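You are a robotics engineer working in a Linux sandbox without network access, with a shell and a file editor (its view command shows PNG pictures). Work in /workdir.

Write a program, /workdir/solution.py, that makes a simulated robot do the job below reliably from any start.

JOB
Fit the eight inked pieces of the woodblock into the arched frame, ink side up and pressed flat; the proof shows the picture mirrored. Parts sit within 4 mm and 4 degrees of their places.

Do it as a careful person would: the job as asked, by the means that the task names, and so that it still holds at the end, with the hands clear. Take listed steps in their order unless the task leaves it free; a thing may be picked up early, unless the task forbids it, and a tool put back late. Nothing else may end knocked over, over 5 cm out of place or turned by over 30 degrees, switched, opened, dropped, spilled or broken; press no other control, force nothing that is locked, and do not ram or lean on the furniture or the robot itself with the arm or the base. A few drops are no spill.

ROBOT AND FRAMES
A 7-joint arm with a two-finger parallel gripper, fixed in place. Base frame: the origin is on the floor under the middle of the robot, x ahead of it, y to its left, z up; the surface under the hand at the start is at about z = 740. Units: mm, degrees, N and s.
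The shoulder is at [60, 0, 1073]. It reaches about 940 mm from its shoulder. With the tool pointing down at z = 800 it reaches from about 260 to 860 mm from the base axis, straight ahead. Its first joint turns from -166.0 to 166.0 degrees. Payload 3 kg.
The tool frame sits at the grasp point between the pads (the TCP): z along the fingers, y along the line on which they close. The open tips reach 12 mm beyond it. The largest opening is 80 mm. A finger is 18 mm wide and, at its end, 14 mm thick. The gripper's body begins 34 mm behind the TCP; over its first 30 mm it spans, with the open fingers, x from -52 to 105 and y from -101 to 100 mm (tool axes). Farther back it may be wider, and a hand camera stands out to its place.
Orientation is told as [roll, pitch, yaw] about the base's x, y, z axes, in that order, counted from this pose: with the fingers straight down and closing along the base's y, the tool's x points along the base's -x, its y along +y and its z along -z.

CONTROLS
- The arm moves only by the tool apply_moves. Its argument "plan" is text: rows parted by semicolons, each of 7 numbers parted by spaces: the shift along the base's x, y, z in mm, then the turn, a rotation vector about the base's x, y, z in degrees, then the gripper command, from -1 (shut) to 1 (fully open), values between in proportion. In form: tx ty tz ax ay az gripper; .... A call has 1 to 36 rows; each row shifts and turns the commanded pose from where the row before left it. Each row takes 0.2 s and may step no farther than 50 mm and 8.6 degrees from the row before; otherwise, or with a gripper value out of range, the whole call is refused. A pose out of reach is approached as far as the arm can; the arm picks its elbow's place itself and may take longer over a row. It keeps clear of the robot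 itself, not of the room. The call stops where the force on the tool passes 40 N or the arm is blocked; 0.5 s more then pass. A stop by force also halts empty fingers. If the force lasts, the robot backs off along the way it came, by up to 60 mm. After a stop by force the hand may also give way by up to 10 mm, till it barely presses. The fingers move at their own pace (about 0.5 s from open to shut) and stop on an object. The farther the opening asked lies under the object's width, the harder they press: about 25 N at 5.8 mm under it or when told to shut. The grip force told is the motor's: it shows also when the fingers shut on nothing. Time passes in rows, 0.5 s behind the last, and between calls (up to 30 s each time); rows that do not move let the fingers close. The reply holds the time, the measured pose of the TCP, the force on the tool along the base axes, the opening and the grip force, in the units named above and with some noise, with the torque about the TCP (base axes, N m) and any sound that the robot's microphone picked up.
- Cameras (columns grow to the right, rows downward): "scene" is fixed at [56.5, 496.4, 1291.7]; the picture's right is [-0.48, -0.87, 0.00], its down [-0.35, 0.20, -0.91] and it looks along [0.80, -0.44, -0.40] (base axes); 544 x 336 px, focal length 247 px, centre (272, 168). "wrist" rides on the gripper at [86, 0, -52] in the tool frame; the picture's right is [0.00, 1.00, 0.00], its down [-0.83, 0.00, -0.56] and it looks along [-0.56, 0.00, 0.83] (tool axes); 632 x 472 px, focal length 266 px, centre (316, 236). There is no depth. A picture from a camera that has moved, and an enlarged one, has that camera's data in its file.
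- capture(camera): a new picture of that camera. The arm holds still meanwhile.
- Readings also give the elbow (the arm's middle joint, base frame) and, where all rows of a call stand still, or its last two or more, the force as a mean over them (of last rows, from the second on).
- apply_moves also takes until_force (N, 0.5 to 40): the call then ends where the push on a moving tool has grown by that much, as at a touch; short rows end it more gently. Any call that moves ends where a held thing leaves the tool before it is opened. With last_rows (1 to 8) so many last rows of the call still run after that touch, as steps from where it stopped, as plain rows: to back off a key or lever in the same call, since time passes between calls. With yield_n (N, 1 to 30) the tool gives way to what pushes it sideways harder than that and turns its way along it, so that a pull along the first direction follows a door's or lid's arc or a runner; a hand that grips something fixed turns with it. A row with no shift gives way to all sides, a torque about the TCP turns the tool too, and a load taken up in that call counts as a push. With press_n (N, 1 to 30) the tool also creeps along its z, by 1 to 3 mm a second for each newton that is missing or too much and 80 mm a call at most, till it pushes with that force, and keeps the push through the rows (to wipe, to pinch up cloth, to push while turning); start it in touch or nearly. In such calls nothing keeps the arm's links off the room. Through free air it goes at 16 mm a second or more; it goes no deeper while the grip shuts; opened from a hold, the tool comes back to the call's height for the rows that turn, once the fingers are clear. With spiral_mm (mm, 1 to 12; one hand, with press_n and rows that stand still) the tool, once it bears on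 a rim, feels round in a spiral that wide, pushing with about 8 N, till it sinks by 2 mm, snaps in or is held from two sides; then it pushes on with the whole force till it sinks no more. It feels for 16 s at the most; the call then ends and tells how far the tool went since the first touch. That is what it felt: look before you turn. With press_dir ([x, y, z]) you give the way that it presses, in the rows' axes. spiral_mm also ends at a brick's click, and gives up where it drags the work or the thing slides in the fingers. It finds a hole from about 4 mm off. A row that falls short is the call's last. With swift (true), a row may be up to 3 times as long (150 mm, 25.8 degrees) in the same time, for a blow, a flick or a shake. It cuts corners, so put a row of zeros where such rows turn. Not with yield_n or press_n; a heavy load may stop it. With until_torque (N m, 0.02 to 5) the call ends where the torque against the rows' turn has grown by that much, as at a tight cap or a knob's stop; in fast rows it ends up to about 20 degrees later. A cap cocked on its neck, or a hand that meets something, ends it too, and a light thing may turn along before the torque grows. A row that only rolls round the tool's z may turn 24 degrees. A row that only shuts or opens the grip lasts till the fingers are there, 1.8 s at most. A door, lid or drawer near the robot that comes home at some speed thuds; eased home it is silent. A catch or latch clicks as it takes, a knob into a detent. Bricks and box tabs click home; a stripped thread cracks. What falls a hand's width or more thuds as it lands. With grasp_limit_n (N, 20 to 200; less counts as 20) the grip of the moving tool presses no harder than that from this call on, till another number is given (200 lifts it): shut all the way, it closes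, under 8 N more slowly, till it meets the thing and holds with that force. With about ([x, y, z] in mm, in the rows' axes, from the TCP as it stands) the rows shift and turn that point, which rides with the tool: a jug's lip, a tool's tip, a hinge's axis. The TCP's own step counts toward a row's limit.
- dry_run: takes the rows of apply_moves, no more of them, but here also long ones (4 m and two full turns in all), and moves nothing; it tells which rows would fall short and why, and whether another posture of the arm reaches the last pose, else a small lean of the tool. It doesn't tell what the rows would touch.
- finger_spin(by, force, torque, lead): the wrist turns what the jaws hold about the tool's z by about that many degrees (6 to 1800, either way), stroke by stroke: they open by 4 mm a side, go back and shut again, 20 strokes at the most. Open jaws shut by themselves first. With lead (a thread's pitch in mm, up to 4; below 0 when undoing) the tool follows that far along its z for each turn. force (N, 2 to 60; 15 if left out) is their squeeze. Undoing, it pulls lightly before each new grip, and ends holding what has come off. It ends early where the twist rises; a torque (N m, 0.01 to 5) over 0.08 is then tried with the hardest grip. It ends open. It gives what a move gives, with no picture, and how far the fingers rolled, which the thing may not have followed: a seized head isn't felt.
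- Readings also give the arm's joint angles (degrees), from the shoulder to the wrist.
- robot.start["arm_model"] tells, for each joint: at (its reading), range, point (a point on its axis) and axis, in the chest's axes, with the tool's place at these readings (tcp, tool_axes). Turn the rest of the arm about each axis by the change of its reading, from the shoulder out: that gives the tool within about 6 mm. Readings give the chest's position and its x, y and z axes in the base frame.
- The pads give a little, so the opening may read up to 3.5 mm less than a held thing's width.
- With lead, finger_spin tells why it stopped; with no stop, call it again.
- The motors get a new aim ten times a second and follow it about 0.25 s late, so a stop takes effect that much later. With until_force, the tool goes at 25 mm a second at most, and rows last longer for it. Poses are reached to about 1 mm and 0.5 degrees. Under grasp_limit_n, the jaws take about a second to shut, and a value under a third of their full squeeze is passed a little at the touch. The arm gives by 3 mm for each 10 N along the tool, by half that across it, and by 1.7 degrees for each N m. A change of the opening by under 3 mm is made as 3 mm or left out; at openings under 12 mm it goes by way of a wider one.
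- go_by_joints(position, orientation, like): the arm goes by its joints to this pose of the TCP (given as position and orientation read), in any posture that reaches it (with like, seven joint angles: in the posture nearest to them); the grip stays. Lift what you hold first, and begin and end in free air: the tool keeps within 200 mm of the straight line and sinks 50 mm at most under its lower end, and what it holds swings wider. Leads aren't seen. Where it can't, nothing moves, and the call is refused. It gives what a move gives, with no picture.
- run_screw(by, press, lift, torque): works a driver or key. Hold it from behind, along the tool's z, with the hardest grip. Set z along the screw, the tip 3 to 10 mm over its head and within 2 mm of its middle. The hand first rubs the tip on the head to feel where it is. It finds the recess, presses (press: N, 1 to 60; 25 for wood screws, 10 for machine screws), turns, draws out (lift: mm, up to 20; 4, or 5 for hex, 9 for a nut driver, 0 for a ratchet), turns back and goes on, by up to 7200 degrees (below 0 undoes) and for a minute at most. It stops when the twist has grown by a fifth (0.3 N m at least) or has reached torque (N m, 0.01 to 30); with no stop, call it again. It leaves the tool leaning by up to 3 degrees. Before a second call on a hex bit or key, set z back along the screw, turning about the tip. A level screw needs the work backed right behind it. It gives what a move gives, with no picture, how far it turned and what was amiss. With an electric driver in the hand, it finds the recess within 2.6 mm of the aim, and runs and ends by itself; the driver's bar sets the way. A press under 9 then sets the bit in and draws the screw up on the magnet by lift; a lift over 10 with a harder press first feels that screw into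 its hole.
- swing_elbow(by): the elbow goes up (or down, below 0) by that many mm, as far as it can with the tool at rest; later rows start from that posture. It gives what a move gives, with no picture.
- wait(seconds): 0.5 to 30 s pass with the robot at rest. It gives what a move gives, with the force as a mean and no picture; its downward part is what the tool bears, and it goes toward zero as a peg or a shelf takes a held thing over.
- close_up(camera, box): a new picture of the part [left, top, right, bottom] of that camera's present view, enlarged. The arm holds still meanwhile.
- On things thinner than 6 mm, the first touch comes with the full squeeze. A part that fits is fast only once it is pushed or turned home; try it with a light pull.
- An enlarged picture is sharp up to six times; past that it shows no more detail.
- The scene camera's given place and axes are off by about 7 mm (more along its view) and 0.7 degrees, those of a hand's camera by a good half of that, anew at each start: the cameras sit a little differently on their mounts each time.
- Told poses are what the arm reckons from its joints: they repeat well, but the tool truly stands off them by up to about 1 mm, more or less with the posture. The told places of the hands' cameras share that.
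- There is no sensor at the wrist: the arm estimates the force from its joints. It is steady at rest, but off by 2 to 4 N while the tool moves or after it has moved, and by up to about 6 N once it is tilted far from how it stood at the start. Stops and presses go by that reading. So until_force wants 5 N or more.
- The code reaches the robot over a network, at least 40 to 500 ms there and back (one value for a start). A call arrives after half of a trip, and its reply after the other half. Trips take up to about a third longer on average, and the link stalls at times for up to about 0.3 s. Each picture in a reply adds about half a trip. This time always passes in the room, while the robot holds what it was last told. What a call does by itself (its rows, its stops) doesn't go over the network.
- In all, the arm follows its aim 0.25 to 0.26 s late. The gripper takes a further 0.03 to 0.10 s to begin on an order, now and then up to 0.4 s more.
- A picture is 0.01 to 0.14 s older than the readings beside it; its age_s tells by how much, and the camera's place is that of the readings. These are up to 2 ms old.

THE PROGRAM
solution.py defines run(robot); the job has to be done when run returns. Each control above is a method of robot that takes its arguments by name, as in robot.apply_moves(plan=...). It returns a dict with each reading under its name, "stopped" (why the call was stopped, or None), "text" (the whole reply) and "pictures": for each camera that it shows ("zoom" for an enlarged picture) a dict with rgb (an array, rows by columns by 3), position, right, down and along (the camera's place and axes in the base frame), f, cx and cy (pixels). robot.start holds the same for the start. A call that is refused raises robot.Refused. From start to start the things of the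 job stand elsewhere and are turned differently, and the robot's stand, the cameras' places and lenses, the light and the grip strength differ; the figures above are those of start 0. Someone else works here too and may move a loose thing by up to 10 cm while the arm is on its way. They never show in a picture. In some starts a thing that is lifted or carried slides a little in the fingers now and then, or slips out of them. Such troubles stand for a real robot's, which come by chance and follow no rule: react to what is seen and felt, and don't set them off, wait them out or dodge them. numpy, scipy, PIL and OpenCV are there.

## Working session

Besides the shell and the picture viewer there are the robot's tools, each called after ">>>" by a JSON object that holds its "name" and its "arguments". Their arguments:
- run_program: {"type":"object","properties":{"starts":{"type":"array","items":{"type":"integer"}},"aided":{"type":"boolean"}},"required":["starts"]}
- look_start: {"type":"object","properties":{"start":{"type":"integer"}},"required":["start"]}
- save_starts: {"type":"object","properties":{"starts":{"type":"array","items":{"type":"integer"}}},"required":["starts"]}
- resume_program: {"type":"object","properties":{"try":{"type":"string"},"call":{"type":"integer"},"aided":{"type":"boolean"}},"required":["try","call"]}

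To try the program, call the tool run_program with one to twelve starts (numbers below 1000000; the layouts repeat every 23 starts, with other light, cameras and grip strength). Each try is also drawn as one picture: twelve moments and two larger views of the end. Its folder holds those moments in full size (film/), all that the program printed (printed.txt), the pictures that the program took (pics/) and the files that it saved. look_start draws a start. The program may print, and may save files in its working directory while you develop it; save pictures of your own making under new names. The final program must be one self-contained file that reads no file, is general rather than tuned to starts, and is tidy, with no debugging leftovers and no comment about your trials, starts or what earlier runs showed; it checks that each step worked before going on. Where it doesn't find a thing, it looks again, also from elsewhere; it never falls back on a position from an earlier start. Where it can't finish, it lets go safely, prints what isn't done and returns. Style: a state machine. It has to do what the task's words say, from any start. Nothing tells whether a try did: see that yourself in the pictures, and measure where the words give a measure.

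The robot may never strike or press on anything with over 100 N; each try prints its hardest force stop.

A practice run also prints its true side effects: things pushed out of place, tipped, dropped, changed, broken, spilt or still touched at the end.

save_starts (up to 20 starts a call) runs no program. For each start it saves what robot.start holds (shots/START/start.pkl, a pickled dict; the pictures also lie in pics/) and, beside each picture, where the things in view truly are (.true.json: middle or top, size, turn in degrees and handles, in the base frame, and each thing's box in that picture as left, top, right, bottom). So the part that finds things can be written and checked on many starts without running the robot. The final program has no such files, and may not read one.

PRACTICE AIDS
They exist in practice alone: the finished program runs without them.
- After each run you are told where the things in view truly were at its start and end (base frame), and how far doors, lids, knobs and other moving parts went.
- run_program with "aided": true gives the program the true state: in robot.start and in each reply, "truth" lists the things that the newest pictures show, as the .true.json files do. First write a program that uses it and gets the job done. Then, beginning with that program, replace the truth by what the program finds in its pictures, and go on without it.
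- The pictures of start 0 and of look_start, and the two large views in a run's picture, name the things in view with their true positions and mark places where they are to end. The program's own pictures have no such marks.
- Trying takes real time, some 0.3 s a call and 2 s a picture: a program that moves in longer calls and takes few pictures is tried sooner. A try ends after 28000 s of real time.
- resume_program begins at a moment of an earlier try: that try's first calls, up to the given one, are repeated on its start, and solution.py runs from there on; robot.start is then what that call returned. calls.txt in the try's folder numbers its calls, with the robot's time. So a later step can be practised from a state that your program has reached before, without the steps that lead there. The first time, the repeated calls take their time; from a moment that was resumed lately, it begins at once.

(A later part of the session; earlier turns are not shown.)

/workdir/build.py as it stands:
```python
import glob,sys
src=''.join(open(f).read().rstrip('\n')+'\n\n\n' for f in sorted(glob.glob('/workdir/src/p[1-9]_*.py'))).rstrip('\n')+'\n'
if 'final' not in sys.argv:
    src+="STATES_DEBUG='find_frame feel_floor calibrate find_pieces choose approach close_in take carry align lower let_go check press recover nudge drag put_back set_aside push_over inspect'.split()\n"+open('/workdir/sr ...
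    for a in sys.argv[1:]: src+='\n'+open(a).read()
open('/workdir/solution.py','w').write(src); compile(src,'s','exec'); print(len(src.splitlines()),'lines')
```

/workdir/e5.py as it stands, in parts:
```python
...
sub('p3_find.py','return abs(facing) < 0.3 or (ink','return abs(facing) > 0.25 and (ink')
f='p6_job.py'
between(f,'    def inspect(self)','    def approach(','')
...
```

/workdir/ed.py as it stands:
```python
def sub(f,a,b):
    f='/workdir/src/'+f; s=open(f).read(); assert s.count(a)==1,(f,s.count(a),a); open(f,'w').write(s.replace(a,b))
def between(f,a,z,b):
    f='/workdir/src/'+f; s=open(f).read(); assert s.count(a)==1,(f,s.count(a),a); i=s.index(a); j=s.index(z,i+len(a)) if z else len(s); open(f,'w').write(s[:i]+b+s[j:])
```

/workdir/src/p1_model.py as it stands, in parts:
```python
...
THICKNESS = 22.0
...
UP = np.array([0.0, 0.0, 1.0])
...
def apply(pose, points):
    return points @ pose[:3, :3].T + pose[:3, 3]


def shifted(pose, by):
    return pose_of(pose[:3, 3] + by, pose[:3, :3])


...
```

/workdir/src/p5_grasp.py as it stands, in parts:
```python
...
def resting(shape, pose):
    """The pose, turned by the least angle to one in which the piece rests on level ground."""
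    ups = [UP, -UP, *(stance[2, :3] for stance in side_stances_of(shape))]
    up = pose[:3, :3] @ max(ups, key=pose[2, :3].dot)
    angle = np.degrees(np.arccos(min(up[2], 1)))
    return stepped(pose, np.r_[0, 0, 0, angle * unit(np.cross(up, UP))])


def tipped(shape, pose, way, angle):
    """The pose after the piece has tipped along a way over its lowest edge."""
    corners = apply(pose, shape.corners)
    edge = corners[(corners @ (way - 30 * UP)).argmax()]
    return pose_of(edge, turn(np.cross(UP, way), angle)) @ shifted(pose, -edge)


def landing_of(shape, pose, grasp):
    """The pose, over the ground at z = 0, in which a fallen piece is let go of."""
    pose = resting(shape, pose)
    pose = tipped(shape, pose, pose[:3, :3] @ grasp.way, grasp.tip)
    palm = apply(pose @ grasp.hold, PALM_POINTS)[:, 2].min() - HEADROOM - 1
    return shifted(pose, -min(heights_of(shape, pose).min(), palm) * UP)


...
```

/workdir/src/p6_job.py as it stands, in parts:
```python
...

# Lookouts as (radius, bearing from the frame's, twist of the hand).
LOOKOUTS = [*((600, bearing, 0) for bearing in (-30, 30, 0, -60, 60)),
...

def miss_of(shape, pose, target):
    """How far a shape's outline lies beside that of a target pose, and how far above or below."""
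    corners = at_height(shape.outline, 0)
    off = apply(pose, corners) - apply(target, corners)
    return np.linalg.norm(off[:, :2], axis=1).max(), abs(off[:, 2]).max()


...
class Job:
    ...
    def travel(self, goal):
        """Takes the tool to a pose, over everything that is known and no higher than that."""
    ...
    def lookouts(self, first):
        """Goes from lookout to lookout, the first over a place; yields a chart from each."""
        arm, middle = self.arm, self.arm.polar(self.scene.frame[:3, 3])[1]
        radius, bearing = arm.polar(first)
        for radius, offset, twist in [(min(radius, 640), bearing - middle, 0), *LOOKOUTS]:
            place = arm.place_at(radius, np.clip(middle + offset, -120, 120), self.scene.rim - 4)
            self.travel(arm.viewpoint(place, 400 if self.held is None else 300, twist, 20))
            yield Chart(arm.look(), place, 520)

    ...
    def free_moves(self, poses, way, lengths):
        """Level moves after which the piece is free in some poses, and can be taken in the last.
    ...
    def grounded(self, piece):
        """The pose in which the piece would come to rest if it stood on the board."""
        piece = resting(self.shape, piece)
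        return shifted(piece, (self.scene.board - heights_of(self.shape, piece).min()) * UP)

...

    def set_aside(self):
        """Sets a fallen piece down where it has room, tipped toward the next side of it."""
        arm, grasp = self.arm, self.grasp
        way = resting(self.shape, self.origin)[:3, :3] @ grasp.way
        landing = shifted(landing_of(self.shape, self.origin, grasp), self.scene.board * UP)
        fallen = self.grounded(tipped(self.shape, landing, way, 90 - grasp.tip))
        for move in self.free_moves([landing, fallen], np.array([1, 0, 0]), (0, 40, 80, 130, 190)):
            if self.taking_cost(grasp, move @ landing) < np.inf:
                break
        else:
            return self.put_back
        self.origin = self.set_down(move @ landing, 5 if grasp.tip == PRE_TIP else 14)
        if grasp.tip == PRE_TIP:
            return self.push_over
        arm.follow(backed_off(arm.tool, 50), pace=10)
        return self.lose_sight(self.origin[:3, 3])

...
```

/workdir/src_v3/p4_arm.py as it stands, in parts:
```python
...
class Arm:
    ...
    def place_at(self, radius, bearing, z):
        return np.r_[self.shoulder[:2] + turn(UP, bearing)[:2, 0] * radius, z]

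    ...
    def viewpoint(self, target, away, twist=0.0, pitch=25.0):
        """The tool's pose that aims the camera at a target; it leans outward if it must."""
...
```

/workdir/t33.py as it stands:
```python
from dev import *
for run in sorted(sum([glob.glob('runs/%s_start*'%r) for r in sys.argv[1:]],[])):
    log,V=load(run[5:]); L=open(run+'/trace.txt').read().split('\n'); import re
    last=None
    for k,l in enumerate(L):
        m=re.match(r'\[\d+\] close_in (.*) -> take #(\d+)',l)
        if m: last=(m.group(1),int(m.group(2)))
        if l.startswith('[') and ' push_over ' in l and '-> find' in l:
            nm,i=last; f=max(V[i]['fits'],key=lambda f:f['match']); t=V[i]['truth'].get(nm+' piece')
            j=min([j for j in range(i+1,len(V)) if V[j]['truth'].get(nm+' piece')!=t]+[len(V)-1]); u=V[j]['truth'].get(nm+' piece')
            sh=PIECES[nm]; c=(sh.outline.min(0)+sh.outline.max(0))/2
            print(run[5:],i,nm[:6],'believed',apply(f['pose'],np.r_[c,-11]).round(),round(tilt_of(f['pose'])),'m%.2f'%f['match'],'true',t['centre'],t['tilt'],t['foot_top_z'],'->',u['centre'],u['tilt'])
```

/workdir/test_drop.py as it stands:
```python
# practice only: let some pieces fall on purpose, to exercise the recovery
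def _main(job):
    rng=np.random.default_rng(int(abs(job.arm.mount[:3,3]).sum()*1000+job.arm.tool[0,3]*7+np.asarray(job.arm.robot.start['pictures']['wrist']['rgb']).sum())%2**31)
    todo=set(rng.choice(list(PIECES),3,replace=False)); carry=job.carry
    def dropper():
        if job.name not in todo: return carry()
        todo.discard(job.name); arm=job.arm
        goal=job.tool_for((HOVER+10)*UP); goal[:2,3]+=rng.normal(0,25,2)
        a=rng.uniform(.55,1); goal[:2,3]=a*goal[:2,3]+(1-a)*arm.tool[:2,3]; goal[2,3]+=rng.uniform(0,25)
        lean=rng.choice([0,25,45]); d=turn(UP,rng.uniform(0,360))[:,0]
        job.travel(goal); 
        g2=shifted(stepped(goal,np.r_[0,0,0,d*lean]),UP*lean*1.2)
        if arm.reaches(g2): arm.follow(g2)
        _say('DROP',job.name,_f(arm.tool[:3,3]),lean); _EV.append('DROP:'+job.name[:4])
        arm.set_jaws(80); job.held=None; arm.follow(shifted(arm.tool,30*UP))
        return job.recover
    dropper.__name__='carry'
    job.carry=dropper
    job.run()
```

```bash
cd /workdir && for s in 5 28 51; do echo == $s; grep -n "" runs/014_start$s/trace.txt | cut -c1-260 | sed -n '1,60p' | awk '/carry street/{print;exit}{print}' | tail -n +5; done; python t33.py 014 2>&1 | tail
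```

```text
== 5
5:[125] find_pieces None -> choose #5 #6 #7 #8(gabl 0.92/0.99 i0.53) #9(tree 0.98/1.00 i0.75) #10(step 0.49/0.97 i0.83) #11(step 0.34/0.82 i0.69) #12(low  0.91/0.99 i0.70) #13(day  0.96/0.49 i0.65) #14(even 0.97/0.99 i0.91) #15(sun 0.97/0.99 i0.89) #16 #17(str
6:[143] approach street -> close_in #36(stre 1.00/0.94) piece [487.97,208.31,755.7] tilt 90 r 476 grasp [0.75,-15.22,-11.] hd 3 lean 90 roll 57 w 22 c 0.0 tip 22
7:[148] close_in street -> take #37(stre 0.98/0.93)
8:     mv 9 [-0.22,-0.24,-18.] {'until_force': 8} -> [499.9, 208.6, 770.9] F [0.9, -0.7, 0.8] w 33.6  
9:[154] take street -> set_aside
10:     mv 18 [0.,0.,-35.96] {'until_force': 6} -> [511.9, 207.8, 772.3] F [0.7, 0.2, -0.5] w 21.4 stopped in row 18: the force on the tool changed by as much as was ask 
11:[162] set_aside street -> push_over
12:[170] push_over street -> find_pieces
13:[267] find_pieces street -> choose #38 #39(stre 0.14/0.72 i0.29) #40 #41(tree 0.96/1.00 i0.75) #42(step 0.82/0.72 i0.65) #43(low  0.91/0.99 i0.75) #44(day  0.94/0.90 i0.89) #45(stre 0.98/1.00 i0.21) #46 #47(stre 0.14/0.44) #48(even 0.92/1.00 i0.89) #49(sun 
14:[286] approach street -> close_in #68(stre 0.99/0.94) piece [491.2,207.97,755.63] tilt 90 r 479 grasp [0.7,-15.2,-11.] hd 3 lean 90 roll 57 w 22 c 0.0 tip 22
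15:[291] close_in street -> take #69(stre 0.97/0.93)
16:     mv 9 [-0.26,-0.31,-18.] {'until_force': 8} -> [502.9, 208.2, 771.2] F [0.8, 0.1, 0.3] w 34.6  
17:[297] take street -> set_aside
18:     mv 18 [0.,0.,-35.48] {'until_force': 6} -> [514.6, 207.4, 772.5] F [-0.2, 0.2, 1.3] w 21.4 stopped in row 18: the force on the tool changed by as much as was ask 
19:[305] set_aside street -> push_over
20:[312] push_over street -> find_pieces
21:[336] find_pieces street -> choose #70 #71(stre 0.99/1.00 i0.81) #72(tree 0.98/1.00 i0.74) #73(step 0.81/0.75 i0.85) #74(low  0.90/0.99 i0.73) #75(day  0.93/0.86 i0.90) #76 #77(even 0.92/1.00 i0.90) #78(sun 0.95/0.98 i0.81) #79 #80(gabl 0.97/1.00 i0.61)
22:[342] approach street -> close_in #81(stre 0.94/0.99) piece [522.85,208.22,761.92] tilt 0 r 508 grasp [-22.,-1.8,3.] hd 0 lean 0 roll 0 w 20 c 0.1
23:[344] close_in street -> take #82(stre 0.97/0.89)
24:     mv 9 [0.13,-0.07,-18.] {'until_force': 8} -> [523.5, 185.9, 765.1] F [0.5, 1.2, -0.8] w 32.6  
25:[351] take street -> carry
26:[357] carry street -> align #83(stre 1.00/0.44) inhand [0.07,-0.05,0.22,0.04,0.07,0.02] w 19.7
== 28
5:[92] find_pieces None -> choose #5 #6(stre 0.14/0.80 i0.30) #7(stre 0.92/1.00 i0.00) #8(gabl 0.94/0.99 i0.72) #9(tree 0.96/1.00 i0.74) #10(step 0.47/0.53 i0.87) #11(step 0.33/0.66 i0.81) #12(low  0.95/0.99 i0.69) #13(day  0.28/0.37) #14(even 0.97/0.99 i0.92)
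6:[106] approach street -> choose #26(stre 0.98/1.00 i0.23) piece [488.03,210.55,753.73] tilt 91 r 477 grasp [-22.,-1.8,-25.] hd 0 lean 180 roll 0 w 20 c inf tip 22
7:[115] approach street -> close_in #27(stre 0.98/0.94) piece [488.09,207.11,755.85] tilt 90 r 476 grasp [0.45,-15.14,-11.] hd 2 lean 91 roll 57 w 22 c 0.0 tip 22
8:[118] close_in street -> take #28(stre 0.91/0.88)
9:     mv 9 [-0.22,0.26,-18.] {'until_force': 8} -> [499.5, 206.3, 770.3] F [1.8, 0.0, 0.7] w 34.1  
10:[124] take street -> set_aside
11:     mv 18 [0.,0.,-35.26] {'until_force': 6} -> [511.5, 206.1, 771.6] F [1.0, -2.2, 0.7] w 21.1 stopped in row 18: the force on the tool changed by as much as was ask 
12:[132] set_aside street -> push_over
13:[140] push_over street -> find_pieces
14:[180] find_pieces street -> choose #29 #30(stre 0.41/0.64 i0.48) #31(tree 0.95/1.00 i0.71) #32(step 0.86/0.76 i0.77) #33(low  0.87/0.99 i0.71) #34(day  0.89/0.66 i0.87) #35(stre 0.98/1.00 i0.16) #36(stre 0.99/0.62 i0.00) #37 #38(even 0.94/1.00 i0.92) #39(su
15:[186] approach street -> find_pieces #42(stre 0.85/0.80 i0.29)
16:[290] find_pieces street -> choose #43 #44(gabl 0.90/1.00 i0.71) #45(tree 0.92/1.00 i0.72) #46(low  0.89/0.99 i0.70) #47(even 0.97/0.67 i0.91) #48(sun 0.94/0.98 i0.88) #49(stre 0.95/1.00 i0.19) #50 #51(stre 0.95/0.83 i0.07) #52(step 0.98/0.74 i0.85) #53 #54
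17:[311] approach street -> close_in #73(stre 0.94/0.94) piece [486.,209.59,756.18] tilt 89 r 475 grasp [0.79,-15.23,-11.] hd 3 lean 91 roll 57 w 22 c 0.0 tip 22
18:[313] close_in street -> take #74(stre 0.93/0.86)
19:     mv 9 [-0.38,-0.09,-18.] {'until_force': 8} -> [497.2, 209.9, 771.3] F [0.3, -0.8, 0.1] w 34.6  
20:[320] take street -> set_aside
21:     mv 18 [0.,0.,-36.09] {'until_force': 6} -> [509.3, 209.3, 772.8] F [0.8, -1.5, 0.6] w 21.1 stopped in row 17: the force on the tool changed by as much as was ask 
22:[328] set_aside street -> push_over
23:[335] push_over street -> find_pieces
24:[359] find_pieces street -> choose #75 #76(stre 0.96/1.00 i0.74) #77(tree 0.97/1.00 i0.76) #78(step 0.84/0.74 i0.81) #79(low  0.88/0.94 i0.72) #80(day  0.88/0.69 i0.88) #81 #82(even 0.92/1.00 i0.91) #83(sun 0.96/0.98 i0.88) #84 #85(gabl 1.00/1.00 i0.65)
25:[365] approach street -> close_in #86(stre 0.97/0.99) piece [517.68,210.03,761.74] tilt 0 r 504 grasp [-22.,-1.8,3.] hd 0 lean 0 roll 0 w 20 c 0.1
26:[368] close_in street -> take #87(stre 0.97/0.82)
27:     mv 9 [0.19,0.06,-18.] {'until_force': 8} -> [519.9, 188.6, 764.5] F [0.0, 0.2, 0.4] w 32.9  
28:[375] take street -> carry
29:[382] carry street -> align #88(stre 0.95/0.42) inhand [0.68,0.42,-0.21,-0.14,-0.26,-0.27] w 19.4
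== 51
5:[98] find_pieces None -> choose #5 #6(gabl 0.92/0.99 i0.71) #7(tree 0.97/1.00 i0.74) #8(step 0.38/0.99 i0.77) #9(step 0.89/0.46 i0.72) #10(low  0.95/0.99 i0.70) #11(day  0.95/0.42) #12(even 0.97/0.99 i0.83) #13(sun 0.95/0.99 i0.75) #14 #15(step 0.96/0.89 i0.
6:[109] approach street -> close_in #29(stre 0.99/0.94) piece [487.3,207.76,755.76] tilt 90 r 475 grasp [0.87,-15.25,-11.] hd 3 lean 91 roll 57 w 22 c 0.0 tip 22
7:[113] close_in street -> take #30(stre 0.97/0.94)
8:     mv 9 [-0.27,-0.43,-17.99] {'until_force': 8} -> [498.6, 207.9, 771.2] F [-0.9, 0.2, 1.4] w 33.8  
9:[118] take street -> set_aside
10:     mv 18 [0.,0.,-35.23] {'until_force': 6} -> [511.1, 207.5, 772.4] F [-2.1, 0.5, 0.4] w 21.2 stopped in row 17: the force on the tool changed by as much as was ask 
11:[126] set_aside street -> push_over
12:[132] push_over street -> find_pieces
13:[152] find_pieces street -> choose #31 #32(stre 0.98/1.00 i0.78) #33(tree 0.97/1.00 i0.74) #34(step 0.82/0.81 i0.67) #35(low  0.93/0.66 i0.79) #36(day  0.94/0.96 i0.88) #37 #38(even 0.94/1.00 i0.87) #39(sun 0.98/0.98 i0.77) #40 #41(gabl 0.98/1.00 i0.59)
14:[157] approach street -> close_in #42(stre 0.97/0.98) piece [520.73,209.27,761.86] tilt 0 r 506 grasp [-22.,-1.8,3.] hd 0 lean 0 roll 0 w 20 c 0.1
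15:[158] close_in street -> take #43(stre 0.97/0.97)
16:     mv 9 [-0.03,0.,-18.] {'until_force': 8} -> [521.8, 188.0, 764.9] F [-0.6, 0.3, 2.5] w 32.2  
17:[164] take street -> carry
18:[170] carry street -> align #44(stre 1.00/0.45) inhand [0.68,0.24,-0.04,0.63,-0.14,-0.15] w 19.6
014_start28 28 street believed [498. 201. 753.] 90 m0.91 true [498.0, 205.0, 753.0] 90 [736.0, 770.0] -> [497.0, 206.0, 753.0] 90
014_start28 74 street believed [497. 204. 753.] 89 m0.93 true [497.0, 206.0, 753.0] 90 [736.0, 770.0] -> [515.0, 205.0, 751.0] 0
014_start5 37 street believed [499. 204. 753.] 90 m0.98 true [498.0, 205.0, 753.0] 90 [736.0, 770.0] -> [502.0, 205.0, 753.0] 90
014_start5 69 street believed [502. 203. 753.] 90 m0.97 true [502.0, 205.0, 753.0] 90 [736.0, 770.0] -> [520.0, 204.0, 751.0] 0
014_start51 30 street believed [498. 203. 753.] 90 m0.97 true [498.0, 205.0, 753.0] 90 [736.0, 770.0] -> [519.0, 205.0, 751.0] 0
```

```bash
cd /workdir && cat vw.py && python vw.py 014_start5 0 5 6 38 && python -c "
from PIL import Image; print(Image.open('v/a.png').size)"
```

```text
from dev import *
ims=[]; run=None
for a in sys.argv[1:]:
    if '_' in a: log,V=load(a)
    else: ims.append(show(V[int(a)],1.5))
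n=2 if len(ims)<=4 else 3
sheet(ims,min(n,len(ims)),'a.png',None if n==2 else (632,472))
(1896, 1416)
```

View /workdir/v/a.png

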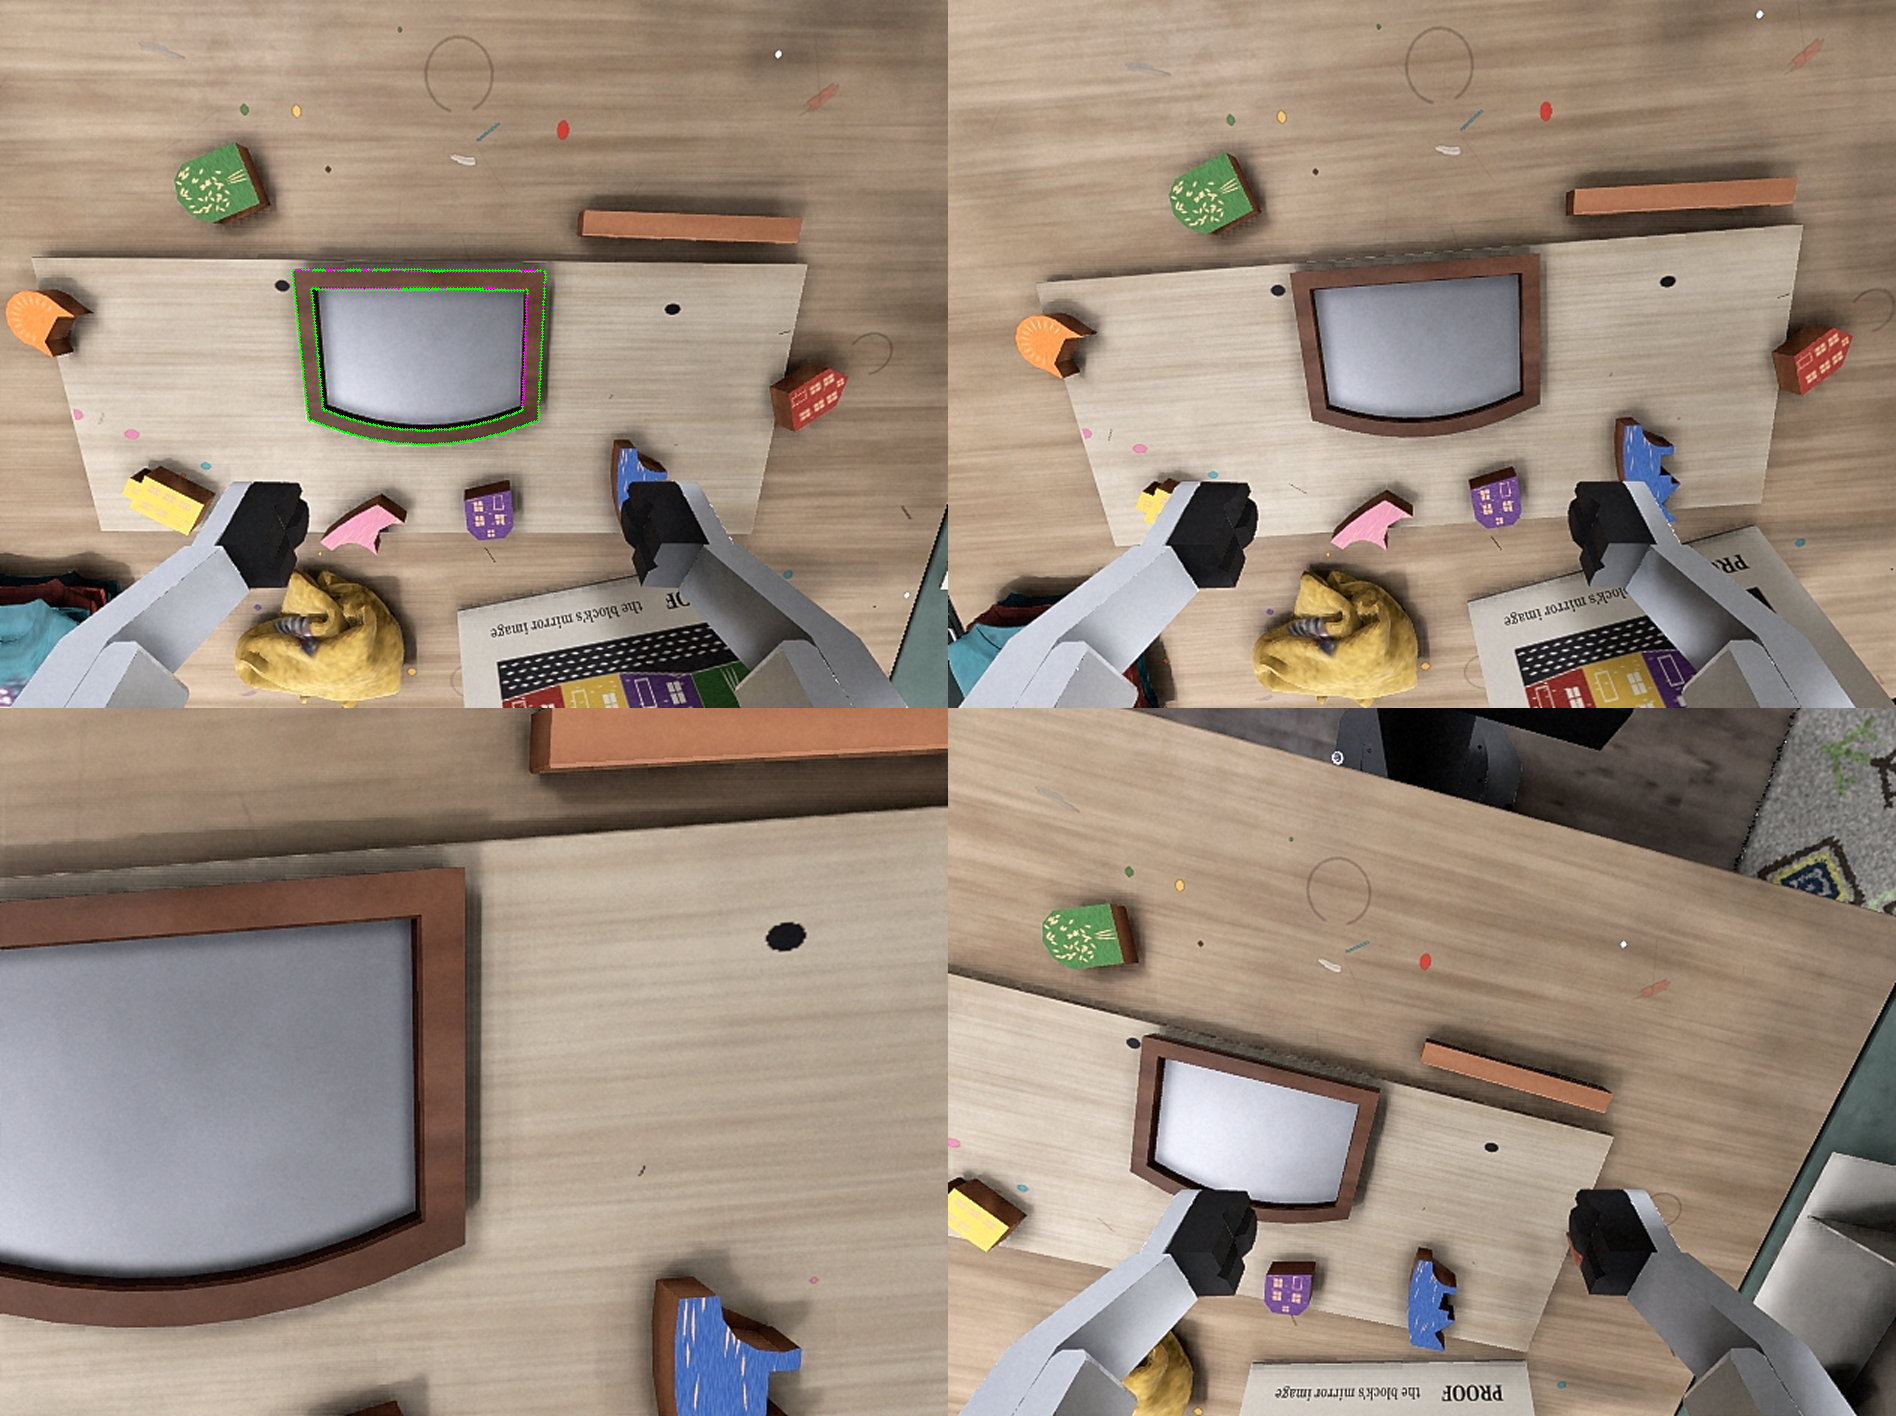

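```bash
cd /workdir && python - <<'E'
from ed import *
between('p6_job.py','# Lookouts as','\n\ndef miss_of','''# Lookouts as (radius, bearing from the frame's, twist and pitch of the hand).
LOOKOUTS = [*((600, bearing, 0, 20) for bearing in (-30, 30, 0)),
            *((600, bearing, 0, -10) for bearing in (30, -30)),
            *((600, bearing, 0, 20) for bearing in (-60, 60)),
            *((620, bearing, 150, 20) for bearing in (40, 0, -40)),
            *((500, bearing, 70, 20) for bearing in (-80, -40, 0, 40, 80))]
''')
sub('p6_job.py','''        for radius, offset, twist in [(min(radius, 640), bearing - middle, 0), *LOOKOUTS]:
            place = arm.place_at(radius, np.clip(middle + offset, -120, 120), self.scene.rim - 4)
            self.travel(arm.viewpoint(place, 400 if self.held is None else 300, twist, 20))
''','''        for radius, offset, *lean in [(min(radius, 640), bearing - middle, 0, 20), *LOOKOUTS]:
            place = arm.place_at(radius, np.clip(middle + offset, -120, 120), self.scene.rim - 4)
            self.travel(arm.viewpoint(place, 400 if self.held is None else 300, *lean))
''')
between('p6_job.py','    def set_aside(self):','        for move in self.free_moves([landing, fallen]','''    def set_aside(self):
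        """Sets a fallen piece down, tipped toward its next side, to come to rest where it lay."""
        arm, grasp = self.arm, self.grasp
        way = resting(self.shape, self.origin)[:3, :3] @ grasp.way
        landing = shifted(landing_of(self.shape, self.origin, grasp), self.scene.board * UP)
        fallen = self.grounded(tipped(self.shape, landing, way, 90 - grasp.tip))
        back = apply(self.origin - fallen, -THICKNESS / 2 * UP) * (1, 1, 0)
        landing, fallen = shifted(landing, back), shifted(fallen, back)
''')
E
python build.py test_drop.py
```

```text
1819 lines
```

>>> {"name": "run_program", "arguments": {"starts": [24,25,26,28,29,31,33,36], "aided": true}}

```text
start 24: the program ran to its end; ended at 605 s after 342 calls; force stops 0; side effects: none; picture: runs/015_start24/film.png
truly, at the start (base frame, mm): arched block frame middle [618.0, -100.0, 762.0], turned -90.0 degrees; street piece middle [503.0, 149.0, 761.0], turned 39.0 degrees; gabled house piece middle [634.0, 291.0, 760.0], turned -53.0 degrees; stepped house piece middle [498.0, -416.0, 759.0], turned 68.0 degrees; low house piece middle [644.0, 76.0, 763.0], turned -40.0 degrees; tree piece middle [480.0, -294.0, 751.0], turned 172.0 degrees; sun piece middle [552.0, -500.0, 758.0], turned -5.0 degrees; day sky piece middle [788.0, 133.0, 763.0], turned 44.0 degrees; evening sky piece middle [686.0, -301.0, 763.0], turned 16.0 degrees
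truly, at the end (base frame, mm): arched block frame middle [618.0, -100.0, 762.0], turned -90.0 degrees; street piece middle [561.0, -99.0, 772.0], turned -90.0 degrees; gabled house piece middle [606.0, -24.0, 772.0], turned -90.0 degrees; stepped house piece middle [609.0, -70.0, 772.0], turned -90.0 degrees; low house piece middle [599.0, -120.0, 772.0], turned -90.0 degrees; tree piece middle [609.0, -173.0, 772.0], turned -90.0 degrees; sun piece middle [643.0, -120.0, 772.0], turned -91.0 degrees; day sky piece middle [657.0, -60.0, 772.0], turned -90.0 degrees; evening sky piece middle [660.0, -160.0, 772.0], turned -90.0 degrees; inking board middle [675.0, -100.0, 746.0], turned -90.0 degrees; yellow t-shirt middle [998.0, -230.0, 762.0], its own corners (two of the hem, then the upper outer ends) [[1049.0, -207.0, 743.0], [994.0, -236.0, 742.0], [966.0, -168.0, 741.0], [1042.0, -345.0, 741.0]], the middle of its top edge [953.0, -265.0, 742.0], 22% lying open; woodcut proof middle [982.0, 152.0, 860.0], turned -92.0 degrees
seated 8 pics 103 real 670 DROP:tree recover:tree>find_pieces DROP:step recover:step>find_pieces DROP:even recover:even>find_pieces take:even>set_aside set_aside:even>push_over push_over:even>find_pieces lower:even>align

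start 25: the program ran to its end; ended at 1867 s after 1079 calls; force stops 0; side effects: none; picture: runs/015_start25/film.png
truly, at the start (base frame, mm): arched block frame middle [568.0, 50.0, 762.0], turned -90.0 degrees; street piece middle [452.0, 305.0, 761.0], turned 126.0 degrees; gabled house piece middle [553.0, 458.0, 757.0], turned -66.0 degrees; stepped house piece middle [726.0, -255.0, 763.0], turned -141.0 degrees; low house piece middle [730.0, 18.0, 763.0], turned -135.0 degrees; tree piece middle [425.0, 15.0, 751.0], turned -18.0 degrees; sun piece middle [459.0, -291.0, 760.0], turned -173.0 degrees; day sky piece middle [657.0, 276.0, 763.0], turned -53.0 degrees; evening sky piece middle [699.0, -75.0, 763.0], turned -91.0 degrees; inking board middle [625.0, 50.0, 746.0], turned -90.0 degrees
truly, at the end (base frame, mm): arched block frame middle [571.0, 51.0, 762.0], turned -91.0 degrees; street piece middle [458.0, 233.0, 757.0], turned -122.0 degrees; gabled house piece middle [553.0, 459.0, 757.0], turned -66.0 degrees; stepped house piece middle [558.0, 81.0, 772.0], turned -89.0 degrees; low house piece middle [550.0, 31.0, 772.0], turned -91.0 degrees; tree piece middle [559.0, -22.0, 772.0], turned -91.0 degrees; sun piece middle [458.0, -291.0, 759.0], turned -175.0 degrees; day sky piece middle [610.0, 91.0, 772.0], turned -90.0 degrees; evening sky piece middle [610.0, -8.0, 772.0], turned -91.0 degrees; inking board middle [625.0, 50.0, 746.0], turned -90.0 degrees; yellow t-shirt middle [948.0, -80.0, 762.0], its own corners (two of the hem, then the upper outer ends) [[999.0, -57.0, 743.0], [944.0, -86.0, 742.0], [916.0, -18.0, 741.0], [992.0, -195.0, 741.0]], the middle of its top edge [903.0, -115.0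, 742.0], 22% lying open
seated 2 pics 424 real 2239 DROP:stre recover:stre>find_pieces take:stre>set_aside set_aside:stre>push_over push_over:stre>find_pieces take:stre>set_aside set_aside:stre>push_over push_over:stre>find_pieces take:stre>set_aside set_aside:stre>push_over push_over:stre>find_pieces take:stre>set_aside set_aside:stre>push_over push_over:stre>find_pieces

start 26: the program ran to its end; ended at 764 s after 411 calls; force stops 0; side effects: none; picture: runs/015_start26/film.png
truly, at the start (base frame, mm): arched block frame middle [621.0, 55.0, 762.0], turned -90.0 degrees; street piece middle [497.0, 347.0, 760.0], turned 43.0 degrees; gabled house piece middle [644.0, 391.0, 763.0], turned -172.0 degrees; stepped house piece middle [754.0, -252.0, 763.0], turned 171.0 degrees; low house piece middle [781.0, 153.0, 763.0], turned -21.0 degrees; tree piece middle [491.0, -186.0, 758.0], turned -71.0 degrees; sun piece middle [740.0, -354.0, 751.0], turned -59.0 degrees; day sky piece middle [774.0, 303.0, 763.0], turned 149.0 degrees; evening sky piece middle [827.0, -55.0, 763.0], turned -140.0 degrees; inking board middle [678.0, 55.0, 746.0], turned -90.0 degrees
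truly, at the end (base frame, mm): arched block frame middle [621.0, 55.0, 762.0], turned -90.0 degrees; street piece middle [564.0, 56.0, 772.0], turned -90.0 degrees; gabled house piece middle [608.0, 132.0, 772.0], turned -90.0 degrees; stepped house piece middle [611.0, 85.0, 772.0], turned -90.0 degrees; low house piece middle [600.0, 36.0, 772.0], turned -90.0 degrees; tree piece middle [612.0, -18.0, 772.0], turned -90.0 degrees; sun piece middle [646.0, 35.0, 772.0], turned -90.0 degrees; day sky piece middle [659.0, 96.0, 772.0], turned -90.0 degrees; evening sky piece middle [662.0, -5.0, 772.0], turned -90.0 degrees; inking board middle [678.0, 55.0, 746.0], turned -90.0 degrees; yellow t-shirt middle [998.0, -80.0, 762.0], its own corners (two of the hem, then the upper outer ends) [[1049.0, -57.0, 743.0], [994.0, -86.0, 742.0], [966.0, -18.0, 741.0], [1042.0, -195.0, 741.0]], the middle of its top edge [953.0, -115.0, 742.0], 22% lying open; woodcut proof middle [1035.0, 223.0, 860.0], turned -96.0 degrees
seated 8 pics 140 real 819 DROP:stre recover:stre>find_pieces approach:tree>find_pieces DROP:low  recover:low >find_pieces take:low >set_aside set_aside:low >find_pieces take:low >set_aside set_aside:low >push_over push_over:low >find_pieces DROP:sun recover:sun>find_pieces

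start 28: the program ran to its end; ended at 1083 s after 450 calls; force stops 0; side effects: none; picture: runs/015_start28/film.png
truly, at the start (base frame, mm): arched block frame middle [627.0, -48.0, 762.0], turned -90.0 degrees; street piece middle [498.0, 205.0, 753.0], turned 88.0 degrees; gabled house piece middle [663.0, 356.0, 758.0], turned 27.0 degrees; stepped house piece middle [784.0, -333.0, 763.0], turned 148.0 degrees; low house piece middle [800.0, 21.0, 763.0], turned -85.0 degrees; tree piece middle [464.0, -233.0, 751.0], turned -160.0 degrees; sun piece middle [584.0, -413.0, 763.0], turned 143.0 degrees; day sky piece middle [780.0, 188.0, 763.0], turned 180.0 degrees; evening sky piece middle [821.0, -119.0, 763.0], turned 140.0 degrees; inking board middle [684.0, -48.0, 746.0], turned -90.0 degrees
truly, at the end (base frame, mm): arched block frame middle [627.0, -48.0, 762.0], turned -90.0 degrees; street piece middle [475.0, 209.0, 751.0], turned 84.0 degrees; gabled house piece middle [617.0, 28.0, 772.0], turned -91.0 degrees; stepped house piece middle [643.0, -100.0, 794.0], turned -76.0 degrees; low house piece middle [800.0, 21.0, 763.0], turned -85.0 degrees; tree piece middle [621.0, -118.0, 772.0], turned -88.0 degrees; sun piece middle [584.0, -413.0, 763.0], turned 143.0 degrees; day sky piece middle [780.0, 188.0, 763.0], turned 180.0 degrees; evening sky piece middle [821.0, -119.0, 763.0], turned 140.0 degrees; inking board middle [684.0, -48.0, 746.0], turned -90.0 degrees; yellow t-shirt middle [998.0, -180.0, 762.0], its own corners (two of the hem, then the upper outer ends) [[1049.0, -157.0, 743.0], [994.0, -186.0, 742.0], [966.0, -118.0, 741.0], [1042.0, -295.0, 741.0]], the middle of its top edge [953.0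, -215.0, 742.0], 22% lying open
seated 2 pics 252 real 1401 approach:stre>find_pieces close_in:stre>approach approach:stre>find_pieces approach:stre>find_pieces approach:stre>find_pieces take:stre>find_pieces approach:stre>find_pieces take:stre>set_aside set_aside:stre>push_over push_over:stre>find_pieces lower:stre>align lower:stre>align lower:stre>put_back put_back:stre>find_pieces

start 29: the program ran to its end; ended at 752 s after 371 calls; force stops 0; side effects: none; picture: runs/015_start29/film.png
truly, at the start (base frame, mm): arched block frame middle [560.0, 105.0, 762.0], turned -91.0 degrees; street piece middle [493.0, 360.0, 763.0], turned 87.0 degrees; gabled house piece middle [612.0, 431.0, 763.0], turned 0.0 degrees; stepped house piece middle [619.0, -194.0, 763.0], turned -174.0 degrees; low house piece middle [713.0, 145.0, 763.0], turned 84.0 degrees; tree piece middle [449.0, -99.0, 760.0], turned -170.0 degrees; sun piece middle [545.0, -171.0, 763.0], turned 172.0 degrees; day sky piece middle [687.0, 353.0, 763.0], turned 81.0 degrees; evening sky piece middle [705.0, 16.0, 763.0], turned 81.0 degrees
truly, at the end (base frame, mm): arched block frame middle [561.0, 105.0, 762.0], turned -91.0 degrees; street piece middle [504.0, 105.0, 772.0], turned -91.0 degrees; gabled house piece middle [550.0, 181.0, 772.0], turned -90.0 degrees; stepped house piece middle [550.0, 134.0, 772.0], turned -91.0 degrees; low house piece middle [541.0, 84.0, 772.0], turned -91.0 degrees; tree piece middle [551.0, 31.0, 772.0], turned -91.0 degrees; sun piece middle [586.0, 84.0, 772.0], turned -91.0 degrees; day sky piece middle [600.0, 145.0, 772.0], turned -91.0 degrees; evening sky piece middle [601.0, 44.0, 772.0], turned -91.0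 degrees; inking board middle [618.0, 104.0, 746.0], turned -91.0 degrees; yellow t-shirt middle [948.0, -30.0, 762.0], its own corners (two of the hem, then the upper outer ends) [[999.0, -7.0, 743.0], [944.0, -36.0, 742.0], [916.0, 32.0, 741.0], [992.0, -145.0, 741.0]], the middle of its top edge [903.0, -65.0, 742.0], 22% lying open; woodcut proof middle [983.0, 277.0, 860.0], turned -87.0 degrees
seated 8 pics 121 real 797 press:gabl>check choose:gabl>nudge nudge:gabl>check DROP:step recover:step>find_pieces choose:gabl>nudge nudge:gabl>check DROP:day  recover:day >find_pieces take:day >set_aside set_aside:day >push_over push_over:day >find_pieces DROP:sun recover:sun>find_pieces

start 31: the program ran to its end; ended at 604 s after 360 calls; force stops 0; side effects: none; picture: runs/015_start31/film.png
truly, at the start (base frame, mm): arched block frame middle [568.0, 100.0, 762.0], turned -90.0 degrees; street piece middle [443.0, 350.0, 758.0], turned 76.0 degrees; gabled house piece middle [568.0, 466.0, 763.0], turned -49.0 degrees; stepped house piece middle [622.0, -217.0, 763.0], turned -43.0 degrees; low house piece middle [588.0, 274.0, 763.0], turned -112.0 degrees; tree piece middle [492.0, -78.0, 763.0], turned -87.0 degrees; sun piece middle [721.0, -162.0, 763.0], turned -40.0 degrees; day sky piece middle [691.0, 350.0, 763.0], turned 82.0 degrees; evening sky piece middle [766.0, 158.0, 763.0], turned -165.0 degrees
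truly, at the end (base frame, mm): arched block frame middle [568.0, 100.0, 762.0], turned -90.0 degrees; street piece middle [511.0, 100.0, 772.0], turned -90.0 degrees; gabled house piece middle [556.0, 176.0, 772.0], turned -90.0 degrees; stepped house piece middle [558.0, 130.0, 772.0], turned -90.0 degrees; low house piece middle [547.0, 80.0, 772.0], turned -89.0 degrees; tree piece middle [559.0, 27.0, 772.0], turned -90.0 degrees; sun piece middle [593.0, 80.0, 772.0], turned -90.0 degrees; day sky piece middle [606.0, 140.0, 772.0], turned -90.0 degrees; evening sky piece middle [609.0, 40.0, 772.0], turned -90.0 degrees; inking board middle [625.0, 100.0, 746.0], turned -90.0 degrees; woodcut proof middle [962.0, 274.0, 860.0], turned -87.0 degrees; yellow t-shirt middle [948.0, -30.0, 762.0], its own corners (two of the hem, then the upper outer ends) [[999.0, -7.0, 743.0], [944.0, -36.0, 742.0], [916.0, 32.0, 741.0], [992.0, -145.0, 741.0]], the middle of its top edge [903.0, -65.0, 742.0], 22% lying open
seated 8 pics 108 real 643 DROP:stre recover:stre>find_pieces DROP:gabl recover:gabl>find_pieces close_in:day >approach approach:day >find_pieces DROP:day  recover:day >find_pieces

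start 33: the program ran to its end; ended at 610 s after 354 calls; force stops 0; side effects: none; picture: runs/015_start33/film.png
truly, at the start (base frame, mm): arched block frame middle [619.0, 36.0, 762.0], turned -90.0 degrees; street piece middle [526.0, 334.0, 763.0], turned 8.0 degrees; gabled house piece middle [652.0, 431.0, 759.0], turned -80.0 degrees; stepped house piece middle [699.0, -321.0, 763.0], turned 74.0 degrees; low house piece middle [792.0, 167.0, 763.0], turned 91.0 degrees; tree piece middle [460.0, -88.0, 751.0], turned 73.0 degrees; sun piece middle [471.0, -237.0, 751.0], turned 128.0 degrees; day sky piece middle [743.0, 286.0, 763.0], turned 82.0 degrees; evening sky piece middle [798.0, 76.0, 763.0], turned -180.0 degrees
truly, at the end (base frame, mm): arched block frame middle [620.0, 36.0, 762.0], turned -90.0 degrees; street piece middle [563.0, 36.0, 772.0], turned -90.0 degrees; gabled house piece middle [607.0, 113.0, 772.0], turned -90.0 degrees; stepped house piece middle [610.0, 66.0, 772.0], turned -90.0 degrees; low house piece middle [600.0, 17.0, 772.0], turned -91.0 degrees; tree piece middle [611.0, -37.0, 772.0], turned -90.0 degrees; sun piece middle [646.0, 16.0, 772.0], turned -90.0 degrees; day sky piece middle [659.0, 77.0, 772.0], turned -90.0 degrees; evening sky piece middle [661.0, -24.0, 772.0], turned -90.0 degrees; inking board middle [677.0, 36.0, 746.0], turned -90.0 degrees; yellow t-shirt middle [998.0, -80.0, 762.0], its own corners (two of the hem, then the upper outer ends) [[1049.0, -57.0, 743.0], [994.0, -86.0, 742.0], [966.0, -18.0, 741.0], [1042.0, -195.0, 741.0]], the middle of its top edge [953.0, -115.0, 742.0], 22% lying open; woodcut proof middle [975.0, 318.0, 860.0], turned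 -88.0 degrees
seated 8 pics 112 real 663 DROP:gabl recover:gabl>find_pieces DROP:tree recover:tree>find_pieces DROP:step recover:step>find_pieces take:even!slip recover:even>find_pieces

start 36: the program ran to its end; ended at 686 s after 355 calls; force stops 0; side effects: none; picture: runs/015_start36/film.png
truly, at the start (base frame, mm): arched block frame middle [568.0, -100.0, 762.0], turned -90.0 degrees; street piece middle [497.0, 155.0, 763.0], turned 88.0 degrees; gabled house piece middle [584.0, 292.0, 760.0], turned 161.0 degrees; stepped house piece middle [773.0, -338.0, 763.0], turned -140.0 degrees; low house piece middle [583.0, 95.0, 763.0], turned -78.0 degrees; tree piece middle [421.0, -120.0, 751.0], turned 8.0 degrees; sun piece middle [507.0, -486.0, 761.0], turned -161.0 degrees; day sky piece middle [691.0, 150.0, 763.0], turned 82.0 degrees; evening sky piece middle [728.0, -73.0, 763.0], turned -37.0 degrees; inking board middle [625.0, -100.0, 746.0], turned -90.0 degrees
truly, at the end (base frame, mm): arched block frame middle [568.0, -100.0, 762.0], turned -90.0 degrees; street piece middle [512.0, -100.0, 772.0], turned -90.0 degrees; gabled house piece middle [556.0, -24.0, 772.0], turned -90.0 degrees; stepped house piece middle [558.0, -71.0, 772.0], turned -90.0 degrees; low house piece middle [548.0, -120.0, 772.0], turned -90.0 degrees; tree piece middle [560.0, -173.0, 772.0], turned -91.0 degrees; sun piece middle [594.0, -121.0, 772.0], turned -91.0 degrees; day sky piece middle [607.0, -60.0, 772.0], turned -90.0 degrees; evening sky piece middle [609.0, -161.0, 772.0], turned -90.0 degrees; inking board middle [625.0, -100.0, 746.0], turned -90.0 degrees; yellow t-shirt middle [948.0, -230.0, 762.0],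 its own corners (two of the hem, then the upper outer ends) [[999.0, -207.0, 743.0], [944.0, -236.0, 742.0], [916.0, -168.0, 741.0], [992.0, -345.0, 741.0]], the middle of its top edge [903.0, -265.0, 742.0], 22% lying open; woodcut proof middle [963.0, 79.0, 860.0], turned -104.0 degrees
seated 8 pics 119 real 764 close_in:stre>approach DROP:stre recover:stre>find_pieces DROP:gabl recover:gabl>find_pieces press:day >check choose:day >nudge nudge:day >check DROP:sun recover:sun>find_pieces
```

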